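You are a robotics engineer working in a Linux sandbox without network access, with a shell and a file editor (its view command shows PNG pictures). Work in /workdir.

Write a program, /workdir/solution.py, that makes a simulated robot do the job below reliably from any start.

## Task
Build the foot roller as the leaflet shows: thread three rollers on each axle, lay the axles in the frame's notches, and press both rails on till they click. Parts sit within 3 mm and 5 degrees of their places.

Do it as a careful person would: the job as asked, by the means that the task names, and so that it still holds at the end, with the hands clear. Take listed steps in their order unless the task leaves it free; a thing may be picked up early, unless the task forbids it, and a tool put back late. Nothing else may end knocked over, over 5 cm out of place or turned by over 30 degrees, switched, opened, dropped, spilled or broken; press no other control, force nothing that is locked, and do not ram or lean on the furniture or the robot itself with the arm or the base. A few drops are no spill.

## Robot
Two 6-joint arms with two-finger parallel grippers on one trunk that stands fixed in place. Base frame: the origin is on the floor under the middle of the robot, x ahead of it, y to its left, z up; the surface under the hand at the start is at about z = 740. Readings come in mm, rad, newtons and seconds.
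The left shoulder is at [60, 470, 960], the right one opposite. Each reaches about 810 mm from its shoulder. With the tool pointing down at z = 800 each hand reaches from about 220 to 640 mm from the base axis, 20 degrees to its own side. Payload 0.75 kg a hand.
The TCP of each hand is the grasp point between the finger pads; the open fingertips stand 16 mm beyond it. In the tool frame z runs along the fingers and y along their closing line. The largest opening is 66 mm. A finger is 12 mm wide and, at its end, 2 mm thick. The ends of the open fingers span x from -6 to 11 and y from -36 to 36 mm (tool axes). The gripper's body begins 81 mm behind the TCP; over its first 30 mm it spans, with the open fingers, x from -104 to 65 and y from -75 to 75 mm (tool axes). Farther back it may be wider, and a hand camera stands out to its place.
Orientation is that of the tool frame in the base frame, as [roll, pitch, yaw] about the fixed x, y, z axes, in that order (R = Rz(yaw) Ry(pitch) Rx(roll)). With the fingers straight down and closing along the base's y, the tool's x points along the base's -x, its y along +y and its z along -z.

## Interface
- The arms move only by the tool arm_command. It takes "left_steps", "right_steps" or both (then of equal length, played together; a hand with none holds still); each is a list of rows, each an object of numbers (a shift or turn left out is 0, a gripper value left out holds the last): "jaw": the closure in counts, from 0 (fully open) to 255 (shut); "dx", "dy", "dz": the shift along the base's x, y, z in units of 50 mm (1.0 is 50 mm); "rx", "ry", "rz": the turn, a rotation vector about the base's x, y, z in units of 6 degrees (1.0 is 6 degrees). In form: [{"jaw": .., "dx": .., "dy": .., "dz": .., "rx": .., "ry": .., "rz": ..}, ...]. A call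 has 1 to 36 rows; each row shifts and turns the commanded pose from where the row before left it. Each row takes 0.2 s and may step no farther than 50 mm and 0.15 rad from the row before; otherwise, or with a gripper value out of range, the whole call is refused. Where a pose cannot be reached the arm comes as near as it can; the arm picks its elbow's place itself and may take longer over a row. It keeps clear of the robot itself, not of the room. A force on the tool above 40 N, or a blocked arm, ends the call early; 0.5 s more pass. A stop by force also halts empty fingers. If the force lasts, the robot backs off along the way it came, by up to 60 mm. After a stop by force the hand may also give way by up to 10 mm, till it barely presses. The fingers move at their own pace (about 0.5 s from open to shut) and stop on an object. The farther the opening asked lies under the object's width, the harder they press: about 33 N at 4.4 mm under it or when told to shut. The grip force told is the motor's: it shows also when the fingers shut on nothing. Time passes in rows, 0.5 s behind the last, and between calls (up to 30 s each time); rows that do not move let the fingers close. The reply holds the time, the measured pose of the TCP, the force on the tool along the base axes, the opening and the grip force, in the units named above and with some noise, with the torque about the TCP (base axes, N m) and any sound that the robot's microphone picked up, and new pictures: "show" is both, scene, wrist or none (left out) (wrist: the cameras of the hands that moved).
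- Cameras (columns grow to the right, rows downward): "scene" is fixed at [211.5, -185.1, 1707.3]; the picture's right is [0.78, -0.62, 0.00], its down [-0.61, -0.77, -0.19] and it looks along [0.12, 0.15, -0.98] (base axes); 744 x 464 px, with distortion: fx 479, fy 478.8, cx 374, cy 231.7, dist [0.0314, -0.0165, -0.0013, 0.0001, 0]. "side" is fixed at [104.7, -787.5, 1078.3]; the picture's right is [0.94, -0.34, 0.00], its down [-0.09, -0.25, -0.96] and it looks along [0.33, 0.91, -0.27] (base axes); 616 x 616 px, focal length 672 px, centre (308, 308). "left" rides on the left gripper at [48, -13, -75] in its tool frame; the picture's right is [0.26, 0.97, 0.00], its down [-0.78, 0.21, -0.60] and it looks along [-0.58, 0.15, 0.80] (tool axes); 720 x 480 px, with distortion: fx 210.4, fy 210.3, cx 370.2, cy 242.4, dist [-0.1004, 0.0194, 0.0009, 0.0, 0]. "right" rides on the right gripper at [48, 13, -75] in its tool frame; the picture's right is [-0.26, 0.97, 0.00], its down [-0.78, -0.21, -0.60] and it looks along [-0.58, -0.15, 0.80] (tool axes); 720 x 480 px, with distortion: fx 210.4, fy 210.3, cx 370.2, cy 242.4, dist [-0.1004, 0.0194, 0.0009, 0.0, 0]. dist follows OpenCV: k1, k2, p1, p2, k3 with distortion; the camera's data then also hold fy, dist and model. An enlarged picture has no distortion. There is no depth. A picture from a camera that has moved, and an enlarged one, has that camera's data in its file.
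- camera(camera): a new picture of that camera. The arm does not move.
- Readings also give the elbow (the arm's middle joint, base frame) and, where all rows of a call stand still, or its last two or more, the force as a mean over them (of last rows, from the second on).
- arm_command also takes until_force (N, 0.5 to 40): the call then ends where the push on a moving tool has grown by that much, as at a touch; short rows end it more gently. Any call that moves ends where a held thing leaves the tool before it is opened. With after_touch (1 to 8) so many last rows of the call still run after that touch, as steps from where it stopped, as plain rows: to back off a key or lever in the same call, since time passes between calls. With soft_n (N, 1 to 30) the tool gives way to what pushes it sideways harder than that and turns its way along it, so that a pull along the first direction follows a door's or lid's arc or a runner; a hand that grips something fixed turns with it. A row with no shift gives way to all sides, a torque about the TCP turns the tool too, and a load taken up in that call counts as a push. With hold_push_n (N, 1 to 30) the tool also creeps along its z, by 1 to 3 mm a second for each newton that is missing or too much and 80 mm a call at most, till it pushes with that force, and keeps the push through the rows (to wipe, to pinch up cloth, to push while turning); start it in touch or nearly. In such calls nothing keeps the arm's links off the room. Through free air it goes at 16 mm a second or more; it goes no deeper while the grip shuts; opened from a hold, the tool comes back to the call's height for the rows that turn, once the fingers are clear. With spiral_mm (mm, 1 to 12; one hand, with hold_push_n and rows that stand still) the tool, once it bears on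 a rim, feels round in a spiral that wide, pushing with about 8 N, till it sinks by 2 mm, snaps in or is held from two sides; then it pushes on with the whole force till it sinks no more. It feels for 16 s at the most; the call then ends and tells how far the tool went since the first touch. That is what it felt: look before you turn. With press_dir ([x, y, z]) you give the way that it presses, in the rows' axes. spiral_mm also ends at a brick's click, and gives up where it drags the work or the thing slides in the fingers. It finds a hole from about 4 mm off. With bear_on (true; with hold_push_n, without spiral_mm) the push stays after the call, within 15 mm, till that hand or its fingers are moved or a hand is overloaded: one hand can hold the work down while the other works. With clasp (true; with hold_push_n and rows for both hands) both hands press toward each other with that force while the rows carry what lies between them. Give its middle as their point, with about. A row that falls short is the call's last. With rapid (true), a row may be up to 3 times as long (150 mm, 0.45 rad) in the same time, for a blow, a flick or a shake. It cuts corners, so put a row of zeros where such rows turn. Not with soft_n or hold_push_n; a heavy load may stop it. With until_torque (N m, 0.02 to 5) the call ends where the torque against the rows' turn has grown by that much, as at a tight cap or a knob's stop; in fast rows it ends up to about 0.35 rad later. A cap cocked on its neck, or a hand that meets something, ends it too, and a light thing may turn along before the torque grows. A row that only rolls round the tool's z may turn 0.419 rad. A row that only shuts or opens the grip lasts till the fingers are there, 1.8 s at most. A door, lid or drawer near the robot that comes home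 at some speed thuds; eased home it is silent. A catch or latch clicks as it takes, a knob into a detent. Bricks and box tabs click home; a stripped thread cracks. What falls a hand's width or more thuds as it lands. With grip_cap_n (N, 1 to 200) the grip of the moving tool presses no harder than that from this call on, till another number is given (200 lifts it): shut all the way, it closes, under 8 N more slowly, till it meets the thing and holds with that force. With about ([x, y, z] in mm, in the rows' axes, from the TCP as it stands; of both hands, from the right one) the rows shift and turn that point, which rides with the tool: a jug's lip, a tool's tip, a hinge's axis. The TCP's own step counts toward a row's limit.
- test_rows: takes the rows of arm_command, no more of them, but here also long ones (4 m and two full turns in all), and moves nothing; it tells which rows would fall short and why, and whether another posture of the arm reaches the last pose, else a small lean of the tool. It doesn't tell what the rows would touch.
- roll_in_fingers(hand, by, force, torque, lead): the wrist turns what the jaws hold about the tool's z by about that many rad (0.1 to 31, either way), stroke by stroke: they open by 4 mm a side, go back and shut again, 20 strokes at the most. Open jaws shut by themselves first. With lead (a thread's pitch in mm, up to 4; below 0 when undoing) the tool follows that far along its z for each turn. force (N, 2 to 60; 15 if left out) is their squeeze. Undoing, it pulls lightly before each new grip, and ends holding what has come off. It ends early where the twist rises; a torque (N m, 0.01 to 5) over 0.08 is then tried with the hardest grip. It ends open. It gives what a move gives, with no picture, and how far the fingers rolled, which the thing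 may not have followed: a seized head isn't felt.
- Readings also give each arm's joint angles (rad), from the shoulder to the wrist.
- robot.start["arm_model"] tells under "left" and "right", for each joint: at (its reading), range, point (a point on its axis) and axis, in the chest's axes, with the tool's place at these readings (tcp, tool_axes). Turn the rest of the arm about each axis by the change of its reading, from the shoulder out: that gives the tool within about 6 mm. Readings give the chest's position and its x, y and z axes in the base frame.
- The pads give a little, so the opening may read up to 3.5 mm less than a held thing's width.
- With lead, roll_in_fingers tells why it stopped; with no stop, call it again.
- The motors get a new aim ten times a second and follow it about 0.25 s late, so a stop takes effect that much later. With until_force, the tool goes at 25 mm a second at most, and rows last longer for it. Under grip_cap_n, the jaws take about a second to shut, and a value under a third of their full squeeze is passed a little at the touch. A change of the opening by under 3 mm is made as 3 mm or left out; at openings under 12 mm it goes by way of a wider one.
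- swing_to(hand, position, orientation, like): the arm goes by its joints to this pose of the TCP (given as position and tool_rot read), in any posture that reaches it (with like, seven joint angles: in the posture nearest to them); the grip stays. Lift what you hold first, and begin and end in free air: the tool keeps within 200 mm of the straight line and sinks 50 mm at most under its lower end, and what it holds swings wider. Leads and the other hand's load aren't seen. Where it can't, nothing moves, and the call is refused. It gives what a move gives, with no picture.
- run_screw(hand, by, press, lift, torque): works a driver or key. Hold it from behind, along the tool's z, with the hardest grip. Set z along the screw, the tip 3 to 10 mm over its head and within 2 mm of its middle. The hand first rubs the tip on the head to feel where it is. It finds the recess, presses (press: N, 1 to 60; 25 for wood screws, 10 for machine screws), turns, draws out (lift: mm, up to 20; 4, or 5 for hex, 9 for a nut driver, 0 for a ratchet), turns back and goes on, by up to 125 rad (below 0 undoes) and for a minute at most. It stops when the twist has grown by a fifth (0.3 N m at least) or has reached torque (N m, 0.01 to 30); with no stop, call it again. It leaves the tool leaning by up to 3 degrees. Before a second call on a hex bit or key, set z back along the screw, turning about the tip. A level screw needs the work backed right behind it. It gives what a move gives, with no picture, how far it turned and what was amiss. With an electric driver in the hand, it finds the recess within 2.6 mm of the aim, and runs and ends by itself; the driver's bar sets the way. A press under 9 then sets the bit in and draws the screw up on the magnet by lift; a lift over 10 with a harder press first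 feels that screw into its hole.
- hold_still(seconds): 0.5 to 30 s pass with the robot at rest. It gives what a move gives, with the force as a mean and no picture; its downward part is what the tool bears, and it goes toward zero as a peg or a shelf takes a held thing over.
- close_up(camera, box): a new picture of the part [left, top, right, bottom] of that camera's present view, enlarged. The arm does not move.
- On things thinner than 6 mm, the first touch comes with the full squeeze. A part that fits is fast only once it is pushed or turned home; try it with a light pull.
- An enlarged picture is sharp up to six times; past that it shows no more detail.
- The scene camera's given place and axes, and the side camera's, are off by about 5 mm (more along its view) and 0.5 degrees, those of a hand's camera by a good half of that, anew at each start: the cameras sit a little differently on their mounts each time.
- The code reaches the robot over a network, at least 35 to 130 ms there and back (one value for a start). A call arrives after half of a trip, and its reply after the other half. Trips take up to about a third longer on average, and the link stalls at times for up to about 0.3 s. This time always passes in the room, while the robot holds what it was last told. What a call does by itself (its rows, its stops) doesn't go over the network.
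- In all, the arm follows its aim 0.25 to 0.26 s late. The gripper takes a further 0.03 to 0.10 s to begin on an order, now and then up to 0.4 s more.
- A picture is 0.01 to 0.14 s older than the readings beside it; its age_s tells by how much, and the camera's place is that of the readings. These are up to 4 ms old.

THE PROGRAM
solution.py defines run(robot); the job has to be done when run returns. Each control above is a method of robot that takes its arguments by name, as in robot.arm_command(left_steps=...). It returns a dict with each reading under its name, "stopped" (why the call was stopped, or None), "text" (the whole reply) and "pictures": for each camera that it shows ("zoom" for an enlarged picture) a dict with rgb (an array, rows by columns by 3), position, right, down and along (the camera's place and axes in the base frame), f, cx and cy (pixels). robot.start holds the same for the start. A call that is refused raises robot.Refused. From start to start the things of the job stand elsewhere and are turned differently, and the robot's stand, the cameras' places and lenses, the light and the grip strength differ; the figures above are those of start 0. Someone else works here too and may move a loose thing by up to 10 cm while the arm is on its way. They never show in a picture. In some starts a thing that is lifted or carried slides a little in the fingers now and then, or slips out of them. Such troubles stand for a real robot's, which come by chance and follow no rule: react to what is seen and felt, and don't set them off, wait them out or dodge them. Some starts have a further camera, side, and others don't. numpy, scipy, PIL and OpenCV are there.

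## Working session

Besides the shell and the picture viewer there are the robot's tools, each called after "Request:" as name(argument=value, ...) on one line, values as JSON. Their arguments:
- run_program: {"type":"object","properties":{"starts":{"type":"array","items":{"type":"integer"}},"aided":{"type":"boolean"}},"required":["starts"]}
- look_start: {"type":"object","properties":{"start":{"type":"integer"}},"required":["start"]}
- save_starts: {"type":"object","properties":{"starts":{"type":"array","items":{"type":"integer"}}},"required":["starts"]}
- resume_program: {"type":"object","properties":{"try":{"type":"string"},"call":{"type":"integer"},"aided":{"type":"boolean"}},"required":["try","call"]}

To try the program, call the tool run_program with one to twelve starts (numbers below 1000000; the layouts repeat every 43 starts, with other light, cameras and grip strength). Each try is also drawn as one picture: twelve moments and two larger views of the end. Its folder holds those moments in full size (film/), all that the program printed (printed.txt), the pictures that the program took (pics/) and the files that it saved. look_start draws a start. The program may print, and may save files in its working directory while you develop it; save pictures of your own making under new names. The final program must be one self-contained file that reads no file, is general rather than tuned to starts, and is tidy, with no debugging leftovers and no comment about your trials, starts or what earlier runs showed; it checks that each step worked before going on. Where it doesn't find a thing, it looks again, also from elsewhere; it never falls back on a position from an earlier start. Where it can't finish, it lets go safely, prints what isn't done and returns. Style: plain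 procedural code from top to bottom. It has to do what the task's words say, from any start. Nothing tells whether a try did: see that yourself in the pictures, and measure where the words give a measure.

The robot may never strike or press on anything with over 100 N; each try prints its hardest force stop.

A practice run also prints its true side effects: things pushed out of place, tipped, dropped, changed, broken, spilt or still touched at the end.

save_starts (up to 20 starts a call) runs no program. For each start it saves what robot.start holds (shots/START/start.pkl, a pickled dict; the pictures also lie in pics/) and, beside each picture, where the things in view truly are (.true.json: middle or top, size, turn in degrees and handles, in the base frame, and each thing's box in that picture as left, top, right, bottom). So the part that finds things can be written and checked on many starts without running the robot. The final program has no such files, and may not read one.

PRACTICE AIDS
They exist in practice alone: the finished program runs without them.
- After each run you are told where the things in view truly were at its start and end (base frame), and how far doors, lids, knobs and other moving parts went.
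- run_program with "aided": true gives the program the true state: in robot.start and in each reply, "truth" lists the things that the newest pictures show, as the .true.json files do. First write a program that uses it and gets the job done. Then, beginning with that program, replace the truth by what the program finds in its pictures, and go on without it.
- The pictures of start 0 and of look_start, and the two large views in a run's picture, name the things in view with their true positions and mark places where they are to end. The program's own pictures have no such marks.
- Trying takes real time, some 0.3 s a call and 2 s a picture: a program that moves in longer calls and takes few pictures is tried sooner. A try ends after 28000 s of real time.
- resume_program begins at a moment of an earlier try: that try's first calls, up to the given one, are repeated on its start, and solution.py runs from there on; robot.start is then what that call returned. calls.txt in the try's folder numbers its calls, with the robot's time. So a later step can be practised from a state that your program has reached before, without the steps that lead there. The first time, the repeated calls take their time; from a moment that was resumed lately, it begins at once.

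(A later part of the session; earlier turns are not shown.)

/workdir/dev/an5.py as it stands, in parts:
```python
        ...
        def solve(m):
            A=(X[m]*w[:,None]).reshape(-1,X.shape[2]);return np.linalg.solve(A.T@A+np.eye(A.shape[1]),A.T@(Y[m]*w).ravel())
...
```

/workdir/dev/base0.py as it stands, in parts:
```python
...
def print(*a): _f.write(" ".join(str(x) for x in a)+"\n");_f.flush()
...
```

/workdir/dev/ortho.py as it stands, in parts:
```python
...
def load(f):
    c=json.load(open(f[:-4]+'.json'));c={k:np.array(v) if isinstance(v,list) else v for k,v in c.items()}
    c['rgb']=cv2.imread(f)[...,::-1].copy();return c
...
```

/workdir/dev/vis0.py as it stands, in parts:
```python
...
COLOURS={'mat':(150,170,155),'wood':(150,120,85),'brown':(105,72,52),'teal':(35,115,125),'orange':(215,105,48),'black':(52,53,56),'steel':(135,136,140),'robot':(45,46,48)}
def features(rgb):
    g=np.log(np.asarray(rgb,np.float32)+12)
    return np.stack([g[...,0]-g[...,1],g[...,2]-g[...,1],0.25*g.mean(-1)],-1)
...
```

View /tmp/leaf.png

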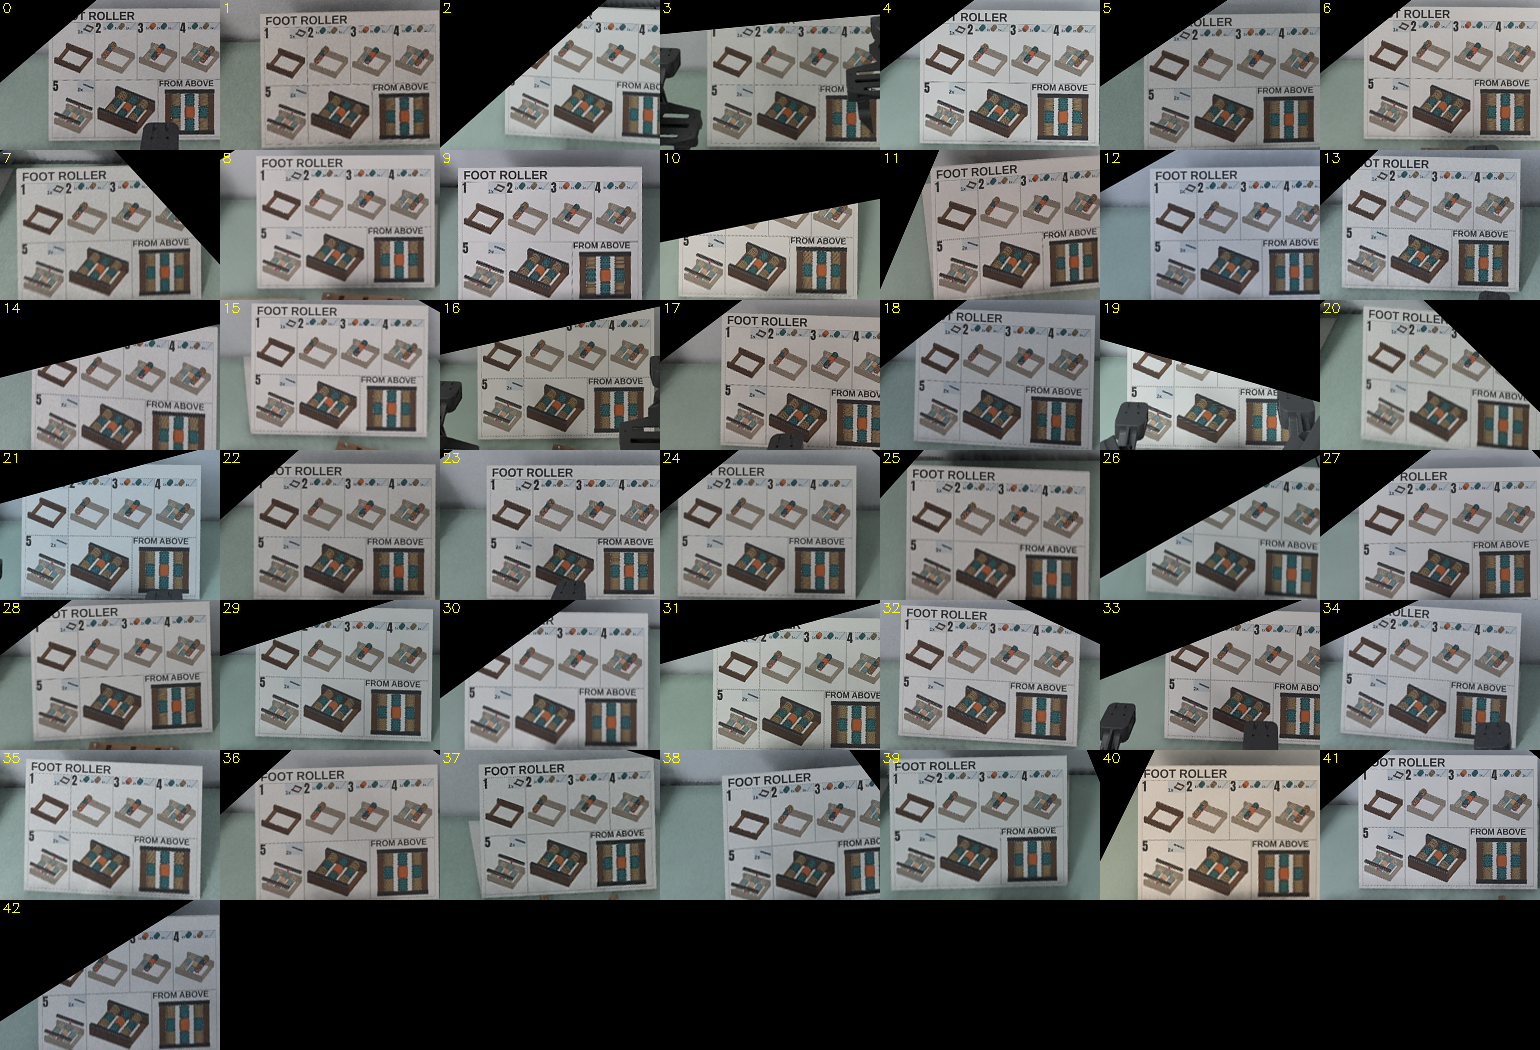

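```bash
cd /workdir; cat dev/calfinger.py; cat dev/an5.py; ls runs/008_start0/pics; python3 - <<'E'
import cv2,numpy as np
ims=[cv2.imread(f'shots/{s}/pics/000_left.png') for s in range(46)]+[cv2.imread(f'shots/{s}/pics/000_right.png')[:,::-1] for s in range(46)]
a=cv2.imread('shots/1/pics/000_left.png')
cv2.imwrite('/tmp/m.png',cv2.resize(cv2.convertScaleAbs(a,alpha=1.8)[120:480,100:640],None,fx=2,fy=2,interpolation=cv2.INTER_CUBIC))
E
```

```text
import sys,pickle,glob,time,json;sys.path.insert(0,'dev')
from vis0 import *
from an4 import *
from scipy.spatial import cKDTree
par=dict(zt=16,xa=-2,xb=8,yi=0,th=1.5,Xa=-22,Xb=18,Yi=4,Yo=22,Yo2=22)
def shapes(p,s):
    pts=[(x,y,p['zt']) for x in(p['xa'],p['xb']) for y in(p['yi'],p['yi']+p['th'])]+[(p['Xa'],p['Yi'],-34),(p['Xb'],p['Yi'],-34),(p['Xa'],p['Yo2'],-34),(p['Xb'],p['Yo'],-34)]
    return [solid([(x,s*y,z) for x,y,z in pts],'black'),solid([(x,s*y,z) for x,z in((-19,-25),(18,-27),(29,-45),(29,-56),(-31,-52),(-20,-80),(20,-80)) for y in(2.5 if z>-30 else 4,27 if z<-30 else 21)],'robot')]
V=[];mounts={}
for s in range(46):
    st=pickle.load(open(f'shots/{s}/start.pkl','rb'))
    for h in('left','right'):
        c=st['pictures'][h];R=readT(st,h);M=inv(R)@camT(c);m=mounts[s,h]=dict(T=M.copy(),M=M,on=None);V.append((c,m,st[h+'_finger_gap'],1))
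for n,tag,h,r,f in views(glob.glob('runs/008*')[0]):
    if h in('left','right') and tag=='move':V.append((load(f),mounts[0,h],r[h+'_finger_gap'],8))
keys=list(par);K=len(keys);nodes=list(mounts.values());idx={id(n):K+6*i for i,n in enumerate(nodes)};NP=K+6*len(nodes)
def fingers(p,gap):return [dict(shape=shapes(p,k),T=pose((0,k*gap/2,0))) for k in(1,-1)]
for c,m,gap,_ in V[:92]:
    F=fingers(par,gap);fit([(c,m,F)],F,[(m,[3]*3+[.3]*3)],(30,15,8))
for it,(reach,width) in enumerate([(12,5),(10,3),(8,2),(6,1.5),(5,1),(5,1),(5,.8)]):
    H=np.zeros((NP,NP));b=np.zeros(NP);tot=0;hits=0;sq=0;cache={}
    for c,node,gap,wt in V:
        if gap not in cache:cache[gap]=(fingers(par,gap),[fingers({**par,k:par[k]+.05},gap) for k in keys])
        F,FP=cache[gap];bodies=[(t['T'],t['shape']) for t in F];C=world(node);Ci=inv(C)
        for j,t in enumerate(F):
            P,N,step=outline(c,C,t['T'],t['shape'][:1],bodies,gap=4)
            if len(P)<3:continue
            Q=tr(Ci,P);u=project(c,Q);G=np.stack([(project(c,Q+.01*Ci[:3,k])-u)*100 for k in range(3)],-1)
            tg=np.einsum('nij,nj->ni',G,np.cross(N,P-C[:3,3]));n=tg[:,::-1]*[1,-1];n/=np.linalg.norm(n,axis=1)[:,None]
            g=np.einsum('ni,nij->nj',n,G);sg=np.sign((g*N).sum(1))[:,None];n*=sg;g*=sg
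            Jm=np.zeros((len(P),NP));i=idx[id(node)];Jm[:,i:i+6]=-np.hstack([g@C[:3,:3],np.radians(np.cross(P-C[:3,3],g)@C[:3,:3])])
            P1,N1,_=outline(c,C,t['T'],t['shape'][:1],[(t['T'],t['shape'][:1])],gap=2);d1,i1=cKDTree(np.c_[P1,N1*30]).query(np.c_[P,N*30])
            for k in range(K):
                sh=FP[k][j]['shape'][:1];P2,N2,_=outline(c,C,t['T'],sh,[(t['T'],sh)],gap=2)
                d,i=cKDTree(np.c_[P2,N2*30]).query(np.c_[P,N*30]);v=((P2[i]-P1[i1])*g).sum(1)/.05;Jm[:,k]=np.where((d<4)&(d1<4)&(np.abs(v)<1.6*np.linalg.norm(g,axis=1)),v,0)
            at,W=profiles(c,u,n,step,reach);r=at+.35;p=W*np.exp(-.5*(r/width)**2);T_=p.sum(1);e=(p*r).sum(1)/(T_+1e-9);w=T_/(T_+.15)
            H+=(Jm.T*w*wt)@Jm;b+=Jm.T@(w*e*wt);tot+=len(w);hits+=w.sum();sq+=(w*e*e).sum()
    pr=np.r_[np.full(K,2.),np.tile([1/9]*3+[11]*3,len(nodes))*2];off=np.r_[np.zeros(K),np.concatenate([twist(inv(n['M'])@n['T']) for n in nodes])]
    d=np.linalg.solve(H+np.diag(pr),b-pr*off)
    for k,key in enumerate(keys):par[key]+=d[k]
    for n in nodes:i=idx[id(n)];n['T']=n['T']@pose(d[i:i+3],d[i+3:i+6])
    print(it,'hit %.2f rms %.2f'%(hits/tot,np.sqrt(sq/hits)))
print({k:round(float(v),2) for k,v in par.items()})
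E=np.array([np.r_[n['T'][:3,3]-n['M'][:3,3],twist(inv(n['M'])@n['T'])[3:]] for n in nodes]);print(E.mean(0),E.std(0),np.abs(E).max(0))
for k in[(s,h) for s in(1,3,7) for h in('left','right')]:print(k,mounts[k]['T'][:3,3]-mounts[k]['M'][:3,3])
print(np.array([mounts[s,'left']['M'][:3,3] for s in range(8)]),[round(V[2*s][0]['f']) for s in range(46)])
ims=[]
for c,m,gap,_ in (V[2],V[-7]):
    F=fingers(par,gap);res=fit([(c,m,F)],F,[(m,[.01]*6)],(4,));ims.append(drawfit(res,c)[250:800,300:1150])
cv2.imwrite('/tmp/m.png',np.hstack(ims))
import sys,pickle;sys.path.insert(0,'dev')
from kin import *
from vis0 import *
from an4 import readT
D=pickle.load(open('/tmp/errs2.pkl','rb'))
def design(a,q,mode):
    p,R,Jm,pts,axs=fk(a,q,True);Jm=Jm.copy();Jm[3:]*=180/np.pi
    # gravity torques with rough masses
    m=[(0.8,(pts[1]+pts[2])/2,2),(1.0,(pts[2]+pts[4])/2,3),(0.9,pts[4]+.45*(p-pts[4]),6)]
    tau=np.array([sum(np.cross(c-pts[j],[0,0,-9.8*w])@axs[j] for w,c,k in m if j<k) for j in range(6)])/1000
    mount=np.zeros((6,3));mount[:3]=R
    cols=[Jm*.04,mount*3];
    if 'g' in mode: cols.append(Jm[:,[1,2,3,4]]*tau[[1,2,3,4]]*[.004,.008,.02,.02])
    if 'b' in mode: cols.append(np.vstack([np.eye(3)*4,np.zeros((3,3))]))
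    if 'r' in mode:
        X=np.zeros((6,3));X[3:]=R*1.5;cols.append(X)
    if 's' in mode: cols.append(Jm*(q-a['at'])*.01)
    return np.hstack(cols)
for s in(1,3,7):
  st=pickle.load(open(f'shots/{s}/start.pkl','rb'))
  for h in('left','right'):
    a=arm(st,h);rows=[d for d in D if d[0]==s and d[1]==h];Y=[];Q=[]
    for _,_,n,r,T in rows:
        R=readT(r,h);E=twist(inv(R)@T);Y.append(np.r_[R[:3,:3]@E[:3],R[:3,:3]@E[3:]]);Q.append(np.array(r[h+'_joint angles'])[J])
    Y=np.array(Y);w=np.array([1,1,1,3,3,3])/.7
    print(s,h,'mean',Y.mean(0),'sd',Y.std(0))
    for mode in('','g','b','gb','r','gbr','gbrs'):
        X=np.array([design(a,q,mode) for q in Q]);loo=[]
        def solve(m):
            A=(X[m]*w[:,None]).reshape(-1,X.shape[2]);return np.linalg.solve(A.T@A+np.eye(A.shape[1]),A.T@(Y[m]*w).ravel())
        for i in range(len(Y)):loo.append(Y[i]-X[i]@solve(np.arange(len(Y))!=i))
        x=solve(np.arange(len(Y))>=0)
        print('   %5s loo'%mode,np.sqrt((np.array(loo)**2).mean(0)),'offs deg',np.degrees(x[:6]*.04),'mount',x[6:9]*3, x[9:] if mode=='gb' else '')
000_left.json
000_left.png
000_right.json
000_right.png
000_scene.json
000_scene.png
000_side.json
000_side.png
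003_left.json
003_left.png
003_right.json
003_right.png
005_left.json
005_left.png
005_right.json
005_right.png
006_left.json
006_left.png
006_right.json
006_right.png
007_left.json
007_left.png
007_right.json
007_right.png
008_left.json
008_left.png
008_right.json
008_right.png
010_left.json
010_left.png
010_right.json
010_right.png
011_left.json
011_left.png
011_right.json
011_right.png
013_left.json
013_left.png
014_zoom.json
014_zoom.png
017_zoom.json
017_zoom.png
019_zoom.json
019_zoom.png
```

View /tmp/m.png

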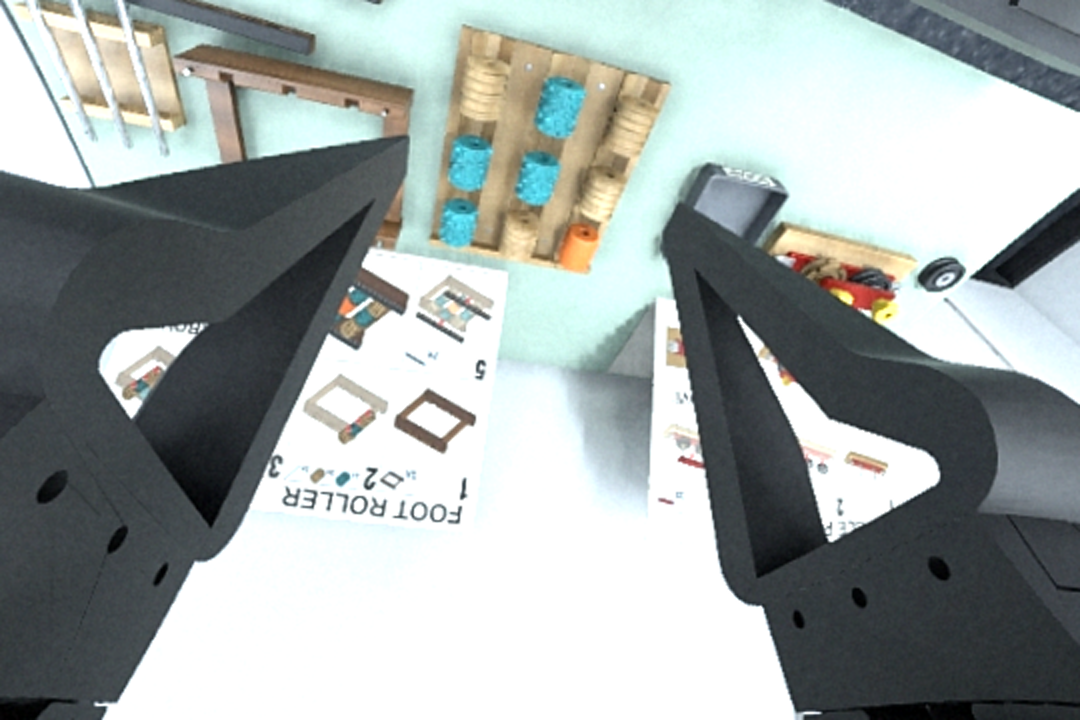

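```bash
cd /workdir; python3 - <<'E'
import json,glob,pickle,numpy as np
np.set_printoptions(precision=3,suppress=True,linewidth=160)
st=pickle.load(open('shots/0/start.pkl','rb'))
for h in('left','right'):
  m=st['arm_model'][h]
  for k in m:print(h,k,np.array(m[k]).tolist())
print([k for k in st])
for s in range(43):
    T={(t['name'],tuple(t['centre'])):t for f in glob.glob(f'shots/{s}/pics/*.true.json') for t in json.load(open(f))['things']}.values()
    sm=[t['centre'] for t in T if t['name']=='smooth roller'][0];o=(int(sm[0]-508),int(sm[1]-225))
    f=[t for t in T if t['name']=='roller frame'][0];a=np.radians(f['yaw']);ex=np.array([np.cos(a),np.sin(a)]);ey=np.array([-ex[1],ex[0]]);c=np.array(f['centre'][:2])
    def best(p,e,offs,sh):
        return min(np.hypot(np.linalg.norm(p+e*(u+k*200*np.sin(b))-sh),z+200*np.cos(b)-960) for u in offs for k in(1,-1) for b in np.radians([0,15,30,35]) for z in[810])
    out=[]
    for sh in([60,470],[60,-470]):
        out.append([int(max(best(c+ey*w,ex,o_,np.array(sh)) for w in(79,-79))) for o_ in((27.5,-27.5),(85,-85))])
    R=[(tuple(int(v) for v in t['centre'][:2]),int(t['yaw'])) for t in T if t['name']=='keeper rail']
    print(s,o,'F',c.astype(int).tolist(),int(f['yaw']),'L',out[0],'R',out[1],str(R).replace(' ',''))
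E
```

```text
left at [0.88645, 0.17925, 0.0, 1.46677, 0.0014, 1.51146, 0.88331]
left range [[-3.05433, 3.05433], [-1.81514, 1.22173], [0.0, 0.0], [0.03491, 3.10669], [-3.05433, 3.05433], [-1.8326, 2.19911], [-3.05433, 3.05433]]
left point [[60.0, 470.0, -48.0], [60.0, 470.0, 0.0], [60.0, 470.0, 0.0], [130.8, 383.2, 284.6], [256.9, 228.6, 269.5], [319.9, 151.4, 262.0], [318.8, 152.6, 157.3]]
left axis [[0.0, 0.0, -1.0], [0.7748, 0.6321, 0.0], [0.0, 0.0, 0.0], [0.7748, 0.6321, 0.0], [-0.6304, 0.7727, 0.0752], [0.7748, 0.6322, -0.0014], [0.0112, -0.0114, 0.9999]]
left slides [False, False, False, False, False, False, False]
left tcp [317.8, 153.6, 62.3]
left tool_axes [[-0.9999, 0.0023, 0.0104], [0.0024, 0.9999, 0.0114], [-0.0104, 0.0114, -0.9999]]
right at [0.88436, 0.16389, 0.0, 1.31249, -0.00035, 1.6804, 0.88]
right range [[-3.05433, 3.05433], [-1.81514, 1.22173], [0.0, 0.0], [0.03491, 3.10669], [-3.05433, 3.05433], [-1.8326, 2.19911], [-3.05433, 3.05433]]
right point [[60.0, -470.0, -48.1], [60.0, -470.0, 0.0], [60.0, -470.0, 0.0], [128.2, -386.7, 286.3], [254.4, -232.7, 305.1], [317.5, -155.7, 314.6], [316.5, -156.9, 209.8]]
right axis [[0.0, 0.0, 1.0], [-0.7735, 0.6338, 0.0], [0.0, 0.0, 0.0], [-0.7735, 0.6338, 0.0], [0.6309, 0.7701, 0.0944], [-0.7735, 0.6338, -0.0003], [-0.0093, -0.0119, -0.9999]]
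right slides [False, False, False, False, False, False, False]
right tcp [315.7, -158.1, 114.9]
right tool_axes [[-1.0, -0.0035, 0.0086], [-0.0036, 0.9999, -0.0118], [-0.0085, -0.0119, -0.9999]]
['stopped', 'text', 'time', 'left_position', 'left_tool_rot', 'left_ft_force', 'left_moment', 'left_finger_gap', 'left_gripper_force', 'left_joint angles', 'left_elbow', 'right_position', 'right_tool_rot', 'right_ft_force', 'right_moment', 'right_finger_gap', 'right_gripper_force', 'right_joint angles', 'right_elbow', 'chest position', 'chest axes', 'pictures', 'arm_model']
0 (0, 0) F [440, -75] -93 L [619, 585] R [515, 487] [((236,-214),-84),((303,-134),85)]
1 (0, 0) F [465, -80] -90 L [633, 597] R [543, 520] [((286,-113),-99),((349,-174),85)]
2 (50, 50) F [509, -47] -99 L [673, 649] R [572, 539] [((288,53),-87),((377,-54),-86)]
3 (-50, -50) F [399, -149] -90 L [634, 592] R [454, 435] [((251,-390),128),((231,-173),-108)]
4 (50, 100) F [501, 26] -92 L [607, 582] R [623, 591] [((302,136),-97),((367,14),-78)]
5 (50, 100) F [503, 19] -89 L [603, 575] R [629, 600] [((335,-26),95),((384,47),87)]
6 (50, 50) F [522, -44] -91 L [659, 629] R [608, 582] [((292,15),94),((380,-81),-78)]
7 (50, 50) F [500, -43] -90 L [637, 606] R [592, 566] [((316,302),77),((363,-100),85)]
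8 (50, 50) F [516, -48] -92 L [659, 630] R [598, 572] [((326,11),-87),((386,-41),-90)]
9 (100, 150) F [561, 61] -88 L [632, 609] R [704, 675] [((354,49),-100),((408,0),88)]
10 (50, -50) F [521, -116] -90 L [699, 664] R [580, 561] [((366,-129),115),((333,-288),37)]
11 (0, 0) F [465, -80] -90 L [633, 597] R [543, 520] [((263,-219),-113),((375,43),180)]
12 (100, 150) F [553, 53] -98 L [657, 641] R [664, 627] [((376,-4),108),((359,313),-96)]
13 (50, 50) F [497, -47] -88 L [632, 598] R [593, 569] [((309,-48),-76),((373,-28),-90)]
14 (100, 0) F [556, -72] -91 L [703, 673] R [626, 604] [((351,198),-105),((406,-99),-93)]
15 (100, 0) F [560, -85] -102 L [745, 724] R [593, 563] [((329,-141),99),((403,-120),-95)]
16 (0, 0) F [455, -96] -100 L [664, 635] R [499, 467] [((277,-144),86),((324,-78),-89)]
17 (0, 0) F [461, -96] -91 L [643, 607] R [530, 507] [((258,136),107),((276,-79),-74)]
18 (50, 50) F [494, -40] -87 L [622, 588] R [596, 573] [((306,110),107),((372,-30),-88)]
19 (-50, -50) F [414, -123] -87 L [617, 574] R [487, 468] [((212,-184),92),((268,-119),-87)]
20 (50, 50) F [499, -16] -93 L [630, 603] R [596, 566] [((329,-179),90),((383,-37),-91)]
21 (50, 50) F [517, -25] -91 L [644, 615] R [612, 585] [((289,190),91),((340,-133),100)]
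22 (50, 100) F [518, 9] -89 L [621, 593] R [636, 609] [((306,175),-72),((341,-25),-49)]
23 (0, 0) F [461, -101] 2 L [705, 688] R [511, 483] [((237,-37),92),((327,-69),-92)]
24 (50, 50) F [499, -26] -86 L [616, 582] R [611, 587] [((306,16),80),((362,-21),-93)]
25 (50, 0) F [511, -85] -94 L [683, 652] R [571, 546] [((605,-352),-109),((330,-152),76)]
26 (0, 0) F [465, -80] -90 L [633, 597] R [543, 520] [((255,4),80),((318,-149),-91)]
27 (50, 50) F [522, -38] -91 L [656, 626] R [611, 585] [((286,240),104),((348,-50),60)]
28 (100, 0) F [566, -68] -93 L [714, 687] R [631, 607] [((352,87),-105),((360,-230),101)]
29 (50, 50) F [491, -36] -100 L [654, 632] R [559, 524] [((312,112),110),((387,-291),-9)]
30 (50, 50) F [531, -33] -93 L [666, 639] R [615, 587] [((306,46),83),((348,-171),53)]
31 (50, 50) F [518, -42] -87 L [643, 610] R [616, 594] [((315,-89),-80),((305,172),97)]
32 (100, 100) F [534, 19] -177 L [633, 608] R [649, 619] [((373,-116),-86),((327,-25),91)]
33 (0, 0) F [454, -69] -91 L [620, 585] R [536, 510] [((252,-138),-84),((321,-107),-89)]
34 (50, 50) F [475, -38] -101 L [645, 623] R [541, 505] [((331,-66),-91),((270,69),83)]
35 (50, 50) F [509, -36] -90 L [641, 610] R [603, 577] [((315,32),-100),((527,-293),-160)]
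36 (100, 150) F [561, 75] -89 L [630, 608] R [709, 678] [((358,84),-106),((421,85),-91)]
37 (100, -50) F [565, -96] 0 L [740, 713] R [580, 546] [((360,103),106),((402,-125),-101)]
38 (50, 50) F [516, -47] -91 L [656, 625] R [601, 576] [((352,313),90),((350,-33),-92)]
39 (50, 0) F [525, -91] -90 L [686, 653] R [593, 572] [((302,-16),-82),((376,-75),-73)]
40 (0, 0) F [463, -83] -95 L [647, 616] R [526, 498] [((249,-196),-90),((301,-106),-95)]
41 (50, 50) F [504, -44] -177 L [674, 652] R [579, 549] [((326,81),-90),((375,-54),-90)]
42 (50, 50) F [482, -34] 176 L [635, 609] R [597, 576] [((348,-119),-88),((269,111),-94)]
```

```bash
cd /workdir; df -h . | tail -1; cat > src/a_base.py <<'E'
"""Builds the foot roller with two arms.

Lengths are in mm and turns in degrees, except joint angles (rad). A pose is a 4 x 4 matrix.
One Kalman filter holds the errors of the arms and cameras and the poses of all parts. Each
picture updates it by laying the outlines of the modelled parts on the picture's edges.
"""
import itertools

import cv2
import numpy as np
from scipy.spatial import ConvexHull

HANDS = ('left', 'right')
TABLE = 740.0
W = {}


class Trouble(Exception):
    """A step did not come out as planned."""


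# ---------------------------------------------------------------- poses

def pose(p=(0, 0, 0), turn=(0, 0, 0)):
    T = np.eye(4)
    T[:3, :3] = cv2.Rodrigues(np.radians(np.array(turn, float)))[0]
    T[:3, 3] = p
    return T


def rx(angle):
    return pose(turn=(angle, 0, 0))


def ry(angle):
    return pose(turn=(0, angle, 0))


def rz(angle):
    return pose(turn=(0, 0, angle))


def twist(T):
    R = T[:3, :3]
    axis = np.array([R[2, 1] - R[1, 2], R[0, 2] - R[2, 0], R[1, 0] - R[0, 1]]) / 2
    sine = np.linalg.norm(axis) + 1e-12
    return np.r_[T[:3, 3], axis / sine * np.degrees(np.arctan2(sine, (np.trace(R) - 1) / 2))]


def inv(T):
    return np.linalg.inv(T)


def apply(T, points):
    return np.asarray(points) @ T[:3, :3].T + T[:3, 3]


def raised(T, height):
    return pose((0, 0, height)) @ T


def heading(T):
    return np.degrees(np.arctan2(T[1, 0], T[0, 0]))


def wrapped(angle, period=360):
    return (angle + period / 2) % period - period / 2


DOWN = ry(180)


# ---------------------------------------------------------------- shapes

def features(rgb):
    """Two colour ratios and the brightness, as logarithms: steps in them do not depend on the light."""
    g = np.log(np.asarray(rgb, np.float32) + 12)
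    return np.stack([g[..., 0] - g[..., 1], g[..., 2] - g[..., 1], 0.25 * g.mean(-1)], -1)


COLOURS = {'mat': (150, 170, 155), 'wood': (150, 120, 85), 'brown': (105, 72, 52), 'teal': (35, 115, 125),
           'orange': (215, 105, 48), 'black': (52, 53, 56), 'steel': (135, 136, 140), 'unknown': (0, 0, 0)}
KINDS = list(COLOURS)
TINTS = features(list(COLOURS.values()))
UNKNOWN = KINDS.index('unknown')


def solid(corners, colour, rough=0.3):
    """A convex body; rough is how far its true outline may stray from the modelled one."""
    hull = ConvexHull(np.array(corners, float))
    corners, planes = hull.points, hull.equations
    edges = [(np.delete(face, k), i, j) for i, face in enumerate(hull.simplices)
             for k, j in enumerate(hull.neighbors[i]) if j > i and planes[i, :3] @ planes[j, :3] < 0.99999]
    middle = corners.mean(0)
    return dict(kind=KINDS.index(colour), rough=rough, planes=np.unique(planes.round(6), axis=0),
                ends=np.array([corners[ends] for ends, _, _ in edges]),
                faces=np.array([planes[[i, j]] for _, i, j in edges]),
                middle=middle, radius=np.linalg.norm(corners - middle, axis=1).max())


def box(xs, ys, zs, colour, rough=0.3):
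    return solid(list(itertools.product(xs, ys, zs)), colour, rough)


def turned(profile, colour, rough=0.3, sides=24):
    """A body of revolution about x, from the (x, radius) pairs of one half."""
    angles = np.arange(sides) * 2 * np.pi / sides
    return solid([(s * x, r * np.cos(a), r * np.sin(a)) for x, r in profile for s in (1, -1) for a in angles],
                 colour, rough)


BOTH = (1, -1)
ROLLER_LENGTH, ROLLER_WIDTH, ROLLER_HEIGHT = 46.0, 39.0, 28.0
ROLLERS = {'ribbed': [turned([(23, 17), (21, 19.3)], 'wood', 0.8)],
           'knobbly': [turned([(23, 15.1), (20, 19)], 'teal', 0.8)],
           'smooth': [turned([(23, 16.8), (21, 18.7), (11, 19.9), (2, 20.4)], 'orange', 0.4)]}
AXLE = [turned([(80, 2.3), (77.5, 4)], 'steel', sides=16)]
RAIL = [box((-100, 100), (-8, 8), (0, 10), 'brown'),
        solid([(s * x, t * y, z) for x, y, z in ((99.5, 7.5, 10), (99.5, 7.5, 12), (98, 6, 14))
               for s in BOTH for t in BOTH], 'black')]
FRAME = ([solid([(x, s * y, z) for x in (-100, 100) for y, z in ((71, 3), (87, 3), (87, 44), (75, 44), (71, 40))],
                'brown') for s in BOTH]
         + [box((s * 74, s * 98), (-71, 71), (3, 12), 'brown', 0.6) for s in BOTH])
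RACK = ([box((-120, 124), (-100, 100), (0, 8), 'wood', 0.6), box((114, 124), (-100, 100), (8, 21), 'wood', 0.6)]
        + [solid([(x, y + s * a, z) for x in (-120, 114) for a, z in ((6, 8), (18.5, 8), (18.5, 17.5))], 'wood', 0.8)
           for y in (-70, 0, 70) for s in BOTH])
STAND = ([box((-50, 50), (-56, 56), (0, 6), 'wood', 0.8)]
         + [box((s * 36, s * 50), (-56, 56), (6, 20), 'wood', 0.8) for s in BOTH])
FINGER_TIP = [(-0.8, 0, 15.8), (9.1, 0, 15.8), (-0.8, 1.8, 15.8), (9.1, 1.8, 15.8),
              (-18.3, 4.7, -34), (19.4, 4.7, -34), (-18.3, 22.3, -34), (19.4, 22.3, -34)]
FINGER_ROOT = [(x, y, z) for x, z in ((-17, -27), (17, -27), (29, -45), (29, -56), (-31, -52), (-20, -80), (20, -80))
               for y in (4.5, 28 if z < -30 else 21)]
FINGERS = {s: [solid(np.array(FINGER_TIP) * (1, s, 1), 'black', 0.2), solid(np.array(FINGER_ROOT) * (1, s, 1), 'unknown')]
           for s in BOTH}
PALM = [box((-20, 20), (-76, 76), (-75, -102), 'unknown'), box((-34, 65), (-34, 34), (-81, -112), 'unknown'),
        box((-110, -20), (-35, 35), (-88, -140), 'unknown'), box((-35, 35), (-35, 35), (-102, -230), 'unknown')]
E
cat > src/b_arm.py <<'E'


# ---------------------------------------------------------------- arm model

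JOINTS = [0, 1, 3, 4, 5, 6]
TOOL = ry(-90) @ DOWN
ARM_ERRORS = np.r_[0.02, 0.02, 0.02, 0.05, 0.05, 0.05, 0.004, 0.008, 0.02, 0.02, 4, 4, 4]


def read_arm_model(start, hand):
    model = start['arm_model'][hand]
    points = np.array(model['point'])[JOINTS]
    upper = points[2] - points[1]
    return dict(shoulder=points[1] + start['chest position'], sense=np.sign(model['axis'][0][2]),
                upper=np.linalg.norm(upper), fore=np.linalg.norm(points[4] - points[2]),
                wrist=np.linalg.norm(model['tcp'] - points[4]), limits=np.array(model['range'])[JOINTS],
                crank=np.arctan2(np.hypot(*upper[:2]), upper[2]) - model['at'][1])


def linkage(hand, q):
    """The tool's pose and the joints' axes and places, for an arm without errors."""
    s, elbow = hand['sense'], hand['upper'] * np.array([np.sin(hand['crank']), 0, np.cos(hand['crank'])])
    links = ((hand['shoulder'], (0, 0, s), 0), ((0, 0, 0), (0, 1, 0), 0), (elbow, (0, 1, 0), -90),
             ((0, 0, 0), (s, 0, 0), 0), ((hand['fore'], 0, 0), (0, 1, 0), 0), ((0, 0, 0), (s, 0, 0), 0))
    T, axes, places = np.eye(4), [], []
    for (shift, axis, zero), angle in zip(links, np.degrees(q)):
        T = T @ pose(shift, np.multiply(axis, angle + zero))
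        axes.append(T[:3, :3] @ axis)
        places.append(T[:3, 3])
    return T @ pose((hand['wrist'], 0, 0)) @ TOOL, np.array(axes), np.array(places)


def inverse_linkage(hand, T):
    """Joint angles for a tool pose, elbow up and wrist bent down; out of reach, the elbow is straight."""
    a, b, s = hand['upper'], hand['fore'], hand['sense']
    x, y, z = T[:3, 3] - hand['wrist'] * T[:3, 2] - hand['shoulder']
    swing, span = np.arctan2(y, x), np.clip(np.linalg.norm((x, y, z)), 50, a + b - 1e-6)
    upper = np.arctan2(np.hypot(x, y), z) - np.arccos((a * a + span * span - b * b) / (2 * a * span))
    fore = upper + np.arccos((span * span - a * a - b * b) / (2 * a * b))
    M = (rz(np.degrees(swing)) @ ry(np.degrees(fore) - 90))[:3, :3].T @ T[:3, :3] @ TOOL[:3, :3].T
    return np.array([s * swing, upper - hand['crank'], fore - upper + hand['crank'], s * np.arctan2(M[1, 0], -M[2, 0]),
                     np.arccos(np.clip(M[0, 0], -1, 1)), s * np.arctan2(M[0, 1], M[0, 2])])


def weight_torques(hand, q):
    """What gravity puts on each joint (N m), from rough link masses."""
    T, axes, places = linkage(hand, q)
    masses = ((0.8, (places[1] + places[2]) / 2, 2), (1.0, (places[2] + places[4]) / 2, 3),
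              (0.9, 0.55 * places[4] + 0.45 * T[:3, 3], 6), (hand['load'], T[:3, 3], 6))
    torques = np.zeros(6)
    for mass, centre, joints in masses:
        lever = centre - places
        torques[:joints] += 0.0098 * mass * (lever[:, 0] * axes[:, 1] - lever[:, 1] * axes[:, 0])[:joints]
    return torques


def joint_errors(hand, q):
    """How far the true joint angles lie from the read ones: a zero error each, and flex under the weight."""
    errors = W['x'][hand['errors']]
    return errors[:6] + np.r_[0, errors[6:10], 0] * weight_torques(hand, q)


def joints_for(hand, T):
    """The joint readings at which the tool truly has this pose."""
    drift = W['x'][hand['at']]
    q = inverse_linkage(hand, pose(-W['x'][hand['errors']][10:]) @ T @ inv(pose(drift[:3], drift[3:])))
    return q - joint_errors(hand, q - W['x'][hand['errors']][:6])


# ---------------------------------------------------------------- the filter

def add_unknowns(spread):
    n = len(W['x'])
    W['x'] = np.pad(W['x'], (0, len(spread)))
    W['P'] = np.pad(W['P'], (0, len(spread)))
    W['P'][n:, n:] = np.diag(np.square(spread))
    return slice(n, n + len(spread))


def add_body(name, shape, T, spread, on=None, **more):
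    """A body has a pose T on another body or in the room, and six unknowns that correct it."""
    body = dict(name=name, shape=shape, T=T, on=on, at=add_unknowns(spread), **more)
    W['bodies'].append(body)
    return body


def put(body, T, spread, on=None):
    """Forgets what was known of a body's pose and sets it anew."""
    at = body['at']
    body.update(T=T, on=on)
    W['x'][at] = 0
    W['P'][at, :] = W['P'][:, at] = 0
    W['P'][at, at] = np.diag(np.square(spread))


def loosen(body, spread):
    W['P'][body['at'], body['at']] += np.diag(np.square(spread))


def place(body):
    """A body's estimated pose in the room."""
    error = W['x'][body['at']]
    T = body['T'] @ pose(error[:3], error[3:])
    return T if body['on'] is None else place(body['on']) @ T


def between(a, b):
    """The pose of b in the axes of a."""
    return inv(place(a)) @ place(b)


def sensitivity(body):
    """How the unknowns move a body: its shift at the room's origin, and its turn in rad."""
    S = np.zeros((6, len(W['x']))) if body['on'] is None else sensitivity(body['on'])
    T = place(body)
    spin = np.radians(T[:3, :3])
    S[:, body['at']] = np.block([[T[:3, :3], np.cross(T[:3, 3], spin.T).T], [np.zeros((3, 3)), spin]])
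    if 'errors' in body:
        joints = np.vstack([np.cross(body['places'], body['axes']).T, body['axes'].T])
        S[:, body['errors']] = np.hstack([joints, (joints * weight_torques(body, body['q']))[:, 1:5], np.eye(6)[:, :3]])
    return S


def set_arms():
    """Poses the arms and fingers by their last readings and the errors known so far."""
    for hand in W['hands']:
        shift = W['x'][hand['errors']][10:]
        T, hand['axes'], places = linkage(hand, hand['q'] + joint_errors(hand, hand['q']))
        hand['T'], hand['places'] = pose(shift) @ T, places + shift
        for side, finger in zip(BOTH, hand['fingers']):
            finger['T'] = pose((0, side * hand['gap'] / 2, 0))


def camera_pose(picture):
    T = np.eye(4)
    u, _, v = np.linalg.svd(np.transpose([picture['right'], picture['down'], picture['along']]))
    T[:3, :3], T[:3, 3] = u @ v, picture['position']
    return T


def read_pose(reply, name):
    roll, pitch, yaw = np.degrees(reply[name + '_tool_rot'])
    return pose(reply[name + '_position']) @ rz(yaw) @ ry(pitch) @ rx(roll)


DRIFT = np.array([0.7, 0.7, 0.7, 0.15, 0.15, 0.15])


def set_up(robot):
    start = robot.start
    W.clear()
    W.update(robot=robot, x=np.zeros(0), P=np.zeros((0, 0)), bodies=[], hands=[])
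    for name in HANDS:
        q = np.array(start[name + '_joint angles'])[JOINTS]
        hand = add_body(name, PALM, np.eye(4), DRIFT, q=q, aim=q.copy(), slack=np.zeros(6), load=0.0, held=None,
                        gap=start[name + '_finger_gap'], errors=add_unknowns(ARM_ERRORS), **read_arm_model(start, name))
        picture = start['pictures'][name]
        hand['camera'] = add_body(name, [], inv(read_pose(start, name)) @ camera_pose(picture),
                                  (3, 3, 3, 0.3, 0.3, 0.3), hand, lens=picture)
        hand['fingers'] = [add_body('finger', FINGERS[side], np.eye(4), (0.1, 0.2, 0.1, 0.1, 0.1, 0.1), hand)
                           for side in BOTH]
        W['hands'].append(hand)
    picture = start['pictures']['scene']
    W['scene'] = add_body('scene', [], camera_pose(picture), (5, 5, 10, 0.5, 0.5, 0.5), lens=picture)
    set_arms()
E
cat > src/c_see.py <<'E'


# ---------------------------------------------------------------- fitting outlines to pictures

def project(picture, points):
    """Pixels of points given in the camera's axes."""
    depth = np.maximum(points[..., 2], 1e-3)
    x, y = points[..., 0] / depth, points[..., 1] / depth
    if picture.get('dist') is not None:
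        k1, k2, p1, p2, k3 = picture['dist']
        r = x * x + y * y
        s = 1 + k1 * r + k2 * r ** 2 + k3 * r ** 3
        x, y = x * s + 2 * p1 * x * y + p2 * (r + 2 * x * x), y * s + p1 * (r + 2 * y * y) + 2 * p2 * x * y
    return np.stack([x * picture['f'] + picture['cx'], y * picture.get('fy', picture['f']) + picture['cy']], -1) - 0.5


def in_picture(picture, points):
    pixels, size = project(picture, points), np.array(picture['rgb'].shape[1::-1])
    return ((points[..., 2] > 10) & (np.hypot(points[..., 0], points[..., 1]) < 2.2 * points[..., 2])
            & (pixels > 4).all(-1) & (pixels < size - 5).all(-1))


def arm_links(hand):
    """Boxes round the upper arm and the forearm."""
    ends = hand['places'][[1, 2, 4]]
    return [solid([end + 42 * np.array(corner) for end in ends[i:i + 2] for corner in itertools.product(BOTH, repeat=3)],
                  'unknown') for i in (0, 1)]


def scenery(camera):
    """Everything that can stand in a camera's view, as (pose, shape)."""
    own = camera['on']
    return ([(place(body), body['shape']) for body in W['bodies'] if body is not own and not body.get('lost')]
            + [(np.eye(4), arm_links(hand)) for hand in W['hands'] if hand is not own])


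def first_hits(eye, points, shapes):
    """For the ray to each point: at what part of the way it first meets a body, and that body's kind."""
    rays = points - eye
    units = rays / np.linalg.norm(rays, axis=1)[:, None]
    nearest, kinds = np.full(len(points), np.inf), np.zeros(len(points), int)
    for T, shape in shapes:
        origin, local = T[:3, :3].T @ (eye - T[:3, 3]), units @ T[:3, :3]
        for part in shape:
            middle = part['middle'] - origin
            i = np.nonzero(middle @ middle - (local @ middle) ** 2 < part['radius'] ** 2)[0]
            if len(i):
                slope = rays[i] @ T[:3, :3] @ part['planes'][:, :3].T
                t = -(part['planes'] @ np.r_[origin, 1]) / np.where(np.abs(slope) < 1e-9, 1e-9, slope)
                enter, leave = np.where(slope < 0, t, 0).max(1), np.where(slope >= 0, t, np.inf).min(1)
                hit = (enter < leave) & (enter < nearest[i])
                nearest[i[hit]], kinds[i[hit]] = enter[hit], part['kind']
    return nearest, kinds


def silhouette(part, eye, spacing):
    """Points round a convex part as seen from the eye, spacing rad apart, with their outward normals."""
    facing = part['faces'] @ np.r_[eye, 1] > 0
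    a, b = part['ends'][facing[:, 0] != facing[:, 1]].transpose(1, 0, 2)
    normals = np.cross(a - eye, b - eye)
    areas = np.linalg.norm(normals, axis=1)
    normals *= (np.sign(normals @ (eye - part['middle'])) / (areas + 1e-9))[:, None]
    marks = np.r_[0, np.cumsum(np.arctan2(areas, ((a - eye) * (b - eye)).sum(1)))]
    stops = np.arange(spacing / 2, marks[-1], spacing)
    i = np.searchsorted(marks, stops) - 1
    return a[i] + (b[i] - a[i]) * ((stops - marks[i]) / np.diff(marks)[i])[:, None], normals[i]


def outlines(picture, camera, bodies):
    """The visible outline points of the bodies: pixel, normal, expected colour step and how the unknowns move it."""
    C = place(camera)
    eye, to_camera, found = C[:3, 3], inv(C), []
    for number, body in enumerate(bodies):
        T = place(body)
        for part in body['shape']:
            if part['kind'] != UNKNOWN:
                points, normals = silhouette(part, apply(inv(T), eye), 6 / picture['f'])
                labels = np.tile([number, part['kind'], part['rough']], (len(points), 1))
                found.append(np.hstack([apply(T, points), normals @ T[:3, :3].T, labels]))
    found = np.vstack(found)
    found = found[in_picture(picture, apply(to_camera, found[:, :3]))]
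    points, normals, kind = found[:, :3], found[:, 3:6], found[:, 7].astype(int)
    distance = np.linalg.norm(points - eye, axis=1)
    aside = normals * (2.5 * distance / picture['f'])[:, None]
    hits, kinds = first_hits(eye, np.vstack([points - 0.2 * aside, points + aside]), scenery(camera))
    (inner, outer), (own, behind) = np.split(hits, 2), np.split(kinds, 2)
    shown = (inner > 1 - 6 / distance) & (outer > 1 - 3 / distance) & (own == kind) & (behind != kind) & (behind != UNKNOWN)
    points, normals, owner = points[shown], normals[shown], found[shown, 6].astype(int)
    local = apply(to_camera, points)
    pixels = project(picture, local)
    slopes = np.stack([100 * (project(picture, local + 0.01 * to_camera[:3, k]) - pixels) for k in range(3)], -1)
    across = np.einsum('nij,nj->ni', slopes, np.cross(normals, points - eye))[:, ::-1] * (1, -1)
    across *= np.sign(np.einsum('ni,nij,nj->n', across, slopes, normals))[:, None] / np.linalg.norm(across, axis=1)[:, None]
    pull = np.einsum('ni,nij->nj', across, slopes)
    moves = np.array([sensitivity(body) for body in bodies]) - sensitivity(camera)
    return dict(owner=owner, pixels=pixels, across=across, step=(TINTS[kind] - TINTS[behind])[shown],
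                jacobian=np.einsum('ni,nij->nj', np.hstack([pull, np.cross(points, pull)]), moves[owner]),
                blur=np.hypot(0.7, found[shown, 8] * np.linalg.norm(pull, axis=1)))


def edges_across(picture, outline, reach):
    """Along each outline point's normal: where colour steps of the expected kind lie, and how clear they are."""
    if 'features' not in picture:
        picture['features'] = cv2.GaussianBlur(features(picture['rgb']), (0, 0), 0.7)
    across, step = outline['across'], outline['step']
    offsets = np.arange(-reach - 3, reach + 4)
    grid = (outline['pixels'][:, None, None] + offsets[:, None, None] * across[:, None, None]
            + np.array([-2, 0, 2])[:, None] * (across[:, ::-1] * (1, -1))[:, None, None])
    grid = grid.astype(np.float32).reshape(len(across), -1, 2)
    line = cv2.remap(picture['features'], grid[..., 0], grid[..., 1], cv2.INTER_LINEAR, borderMode=cv2.BORDER_REPLICATE)
    line = line.reshape(len(across), len(offsets), 3, 3).mean(2)
    change = (line[:, :-4] + line[:, 1:-3] - line[:, 3:-1] - line[:, 4:]) / 2
    size = np.linalg.norm(step, axis=1)[:, None]
    along = (change * step[:, None]).sum(2) / size
    likeness = np.clip((along / (np.linalg.norm(change, axis=2) + 1e-6) - 0.5) / 0.35, 0, 1)
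    strength = np.minimum(along / size * likeness / 0.6, 1)[:, 1:-1]
    before, here, after = along[:, :-2], along[:, 1:-1], along[:, 2:]
    exact = offsets[3:-3] + np.clip(0.5 * (before - after) / np.minimum(before - 2 * here + after, -1e-6), -0.5, 0.5)
    bias = 0.3 * np.tanh(step[:, 2:] / 0.1)
    return exact - bias, np.where((here > before) & (here >= after) & (strength > 0.3), strength, 0)


def fit(picture, camera, bodies, start=None):
    """Draws the outlines onto the edges, from far to near. Changes W['x']; returns the new covariance
    and, for each body, how many of its outline points show and how many of them lie on an edge."""
    prior, root = W['x'].copy(), np.linalg.cholesky(W['P'])
    z = np.zeros(len(prior)) if start is None else start.copy()
    for wide, narrow in ((1, 0.4), (0.4, 0.12), (0.12, 0.02), (0.02, 0)):
        W['x'] = prior + root @ z
        set_arms()
        outline = outlines(picture, camera, bodies)
        if len(outline['owner']) < 5:
            W['x'] = prior
            set_arms()
            return W['P'], np.zeros(len(bodies)), np.zeros(len(bodies))
        J = outline['jacobian'] @ root
        doubt = np.minimum(np.linalg.norm(J, axis=1), 25)
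        offsets, clear = edges_across(picture, outline, int(3 * np.hypot(outline['blur'], wide * doubt).max()) + 1)
        step = np.zeros(len(z))
        for share in np.linspace(wide, narrow, 8):
            width = np.hypot(outline['blur'], share * doubt)
            miss = offsets - (J @ step)[:, None]
            odds = clear * np.exp(-0.5 * (miss / width[:, None]) ** 2)
            weight = 1 / (odds.sum(1) + 0.15) / (6 * width ** 2)
            normal = (J.T * weight * odds.sum(1)) @ J + np.eye(len(z))
            step += np.linalg.solve(normal, J.T @ (weight * (odds * miss).sum(1)) - z - step)
        z += step
    W['x'] = prior + root @ z
    set_arms()
    matched = (clear * np.exp(-0.5 * (miss / (1.5 * width[:, None])) ** 2)).max(1) > 0.3
    W['last'] = (outline, matched, offsets[np.arange(len(miss)), odds.argmax(1)] - J @ step, z)  # DEV
    return (root @ np.linalg.solve(normal, root.T), np.bincount(outline['owner'], minlength=len(bodies)),
            np.bincount(outline['owner'], matched, len(bodies)))
E
cat > dev/lib.py <<'E'
import sys,glob,pickle,json,time,types
for f in sorted(glob.glob('/workdir/src/[a-y]_*.py')): exec(compile(open(f).read(),f,'exec'))
np.set_printoptions(precision=2,suppress=True,linewidth=170)
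def load(f):
    c=json.load(open(f[:-4]+'.json'));c={k:np.array(v) if isinstance(v,list) else v for k,v in c.items()}
    c['rgb']=cv2.imread(f)[...,::-1].copy();return c
def fake(s):
    return types.SimpleNamespace(start=pickle.load(open(f'/workdir/shots/{s}/start.pkl','rb')))
def truth(s):
    return list({(t['name'],tuple(t['centre'])):t for f in glob.glob(f'/workdir/shots/{s}/pics/*.true.json') for t in json.load(open(f))['things']}.values())
def views(run):
    L=pickle.load(open(run+'/log.pkl','rb'));files={}
    for f in sorted(glob.glob(run+'/pics/*.png')):
        if '/000_' not in f:files.setdefault(f.split('_')[-1][:-4],[]).append(f)
    for n,tag,r,pics,cmd in L:
        for k in pics: yield n,tag,k,r,files[k].pop(0)
def overlay(c,s=2):
    o,m,e,z=W['last'];im=cv2.resize(cv2.convertScaleAbs(c['rgb'][...,::-1],alpha=1.3),None,fx=s,fy=s,interpolation=cv2.INTER_CUBIC)
    for u,h in zip(o['pixels'],m):cv2.circle(im,tuple(int(v) for v in ((u+.5)*s-.5)*16),20,(0,255,0) if h else (0,0,255),-1,cv2.LINE_AA,4)
    return im
E
cat > dev/t1.py <<'E'
exec(open('/workdir/dev/lib.py').read())
r=fake(1);set_up(r)
for h in W['hands']:
    T=linkage(h,h['q'])[0];print(twist(inv(read_pose(r.start,h['name']))@T),inverse_linkage(h,T)-h['q'],{k:h[k] for k in('upper','fore','wrist','crank','shoulder')})
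    q=np.array([.5,.4,1.2,.7,.9,-2.]);print(inverse_linkage(h,linkage(h,q)[0]))
E=[];ims=[];t0=time.time()
for s in range(46):
    r=fake(s);set_up(r)
    for h in W['hands']:
        c=r.start['pictures'][h['name']];P,n,m=fit(c,h['camera'],h['fingers'])
        T=between(h,h['camera']);E.append(np.r_[T[:3,3]-h['camera']['T'][:3,3],W['x'][h['camera']['at']][3:],m.sum()/n.sum(),np.sqrt(np.mean(W['last'][2][W['last'][1]]**2))])
        if s==1:ims.append(overlay(c)[300:850,300:1150]);print(n,m,np.sqrt(np.diag(P)[h['camera']['at']]))
E=np.array(E);print(time.time()-t0,E[::2].mean(0),E[1::2].mean(0),E.std(0),np.sort(E[:,6]),sep='\n')
cv2.imwrite('/tmp/m.png',np.hstack(ims))
E
python3 dev/t1.py
```

```text
/dev/vda        252G  2.2G   79G   3% /
[ 0.23  0.14 -0.16  0.02  0.07 -0.04] [ 0.  0. -0. -0.  0.  0.] {'upper': np.float64(305.8164809162515), 'fore': np.float64(300.0078832297578), 'wrist': np.float64(199.72526129661213), 'crank': np.float64(0.19602072742345217), 'shoulder': array([ 60., 470., 960.])}
[ 0.5  0.4  1.2  0.7  0.9 -2. ]
[-0.07 -0.25  0.22  0.01  0.08 -0.02] [-0. -0. -0.  0.  0. -0.] {'upper': np.float64(305.85854573642376), 'fore': np.float64(300.05992734785497), 'wrist': np.float64(199.72443516004748), 'crank': np.float64(0.19574390654143548), 'shoulder': array([  60., -470.,  960.])}
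[ 0.5  0.4  1.2  0.7  0.9 -2. ]
[35 36] [19. 24.] [0.57 0.56 0.9  0.28 0.29 0.24]
[39 36] [24. 35.] [0.56 0.5  0.79 0.27 0.28 0.2 ]
3.9911537170410156
[0.49 0.37 0.87 0.03 0.01 0.01 0.66 0.34]
[-0.38 -0.28 -0.25  0.01 -0.01  0.02  0.78  0.26]
[2.46 1.8  2.63 0.04 0.04 0.14 0.1  0.11]
[0.49 0.49 0.51 0.51 0.52 0.53 0.55 0.58 0.58 0.58 0.59 0.6  0.6  0.61 0.62 0.62 0.62 0.62 0.63 0.63 0.64 0.64 0.65 0.66 0.66 0.66 0.67 0.67 0.67 0.67 0.69 0.69 0.69
 0.7  0.7  0.71 0.71 0.71 0.72 0.72 0.72 0.72 0.72 0.73 0.73 0.74 0.74 0.74 0.75 0.75 0.75 0.75 0.75 0.76 0.76 0.76 0.76 0.77 0.77 0.78 0.79 0.79 0.79 0.79 0.79 0.79
 0.8  0.8  0.81 0.81 0.81 0.81 0.82 0.82 0.82 0.82 0.83 0.83 0.83 0.83 0.83 0.83 0.84 0.85 0.85 0.85 0.85 0.86 0.87 0.88 0.89 0.93]
```

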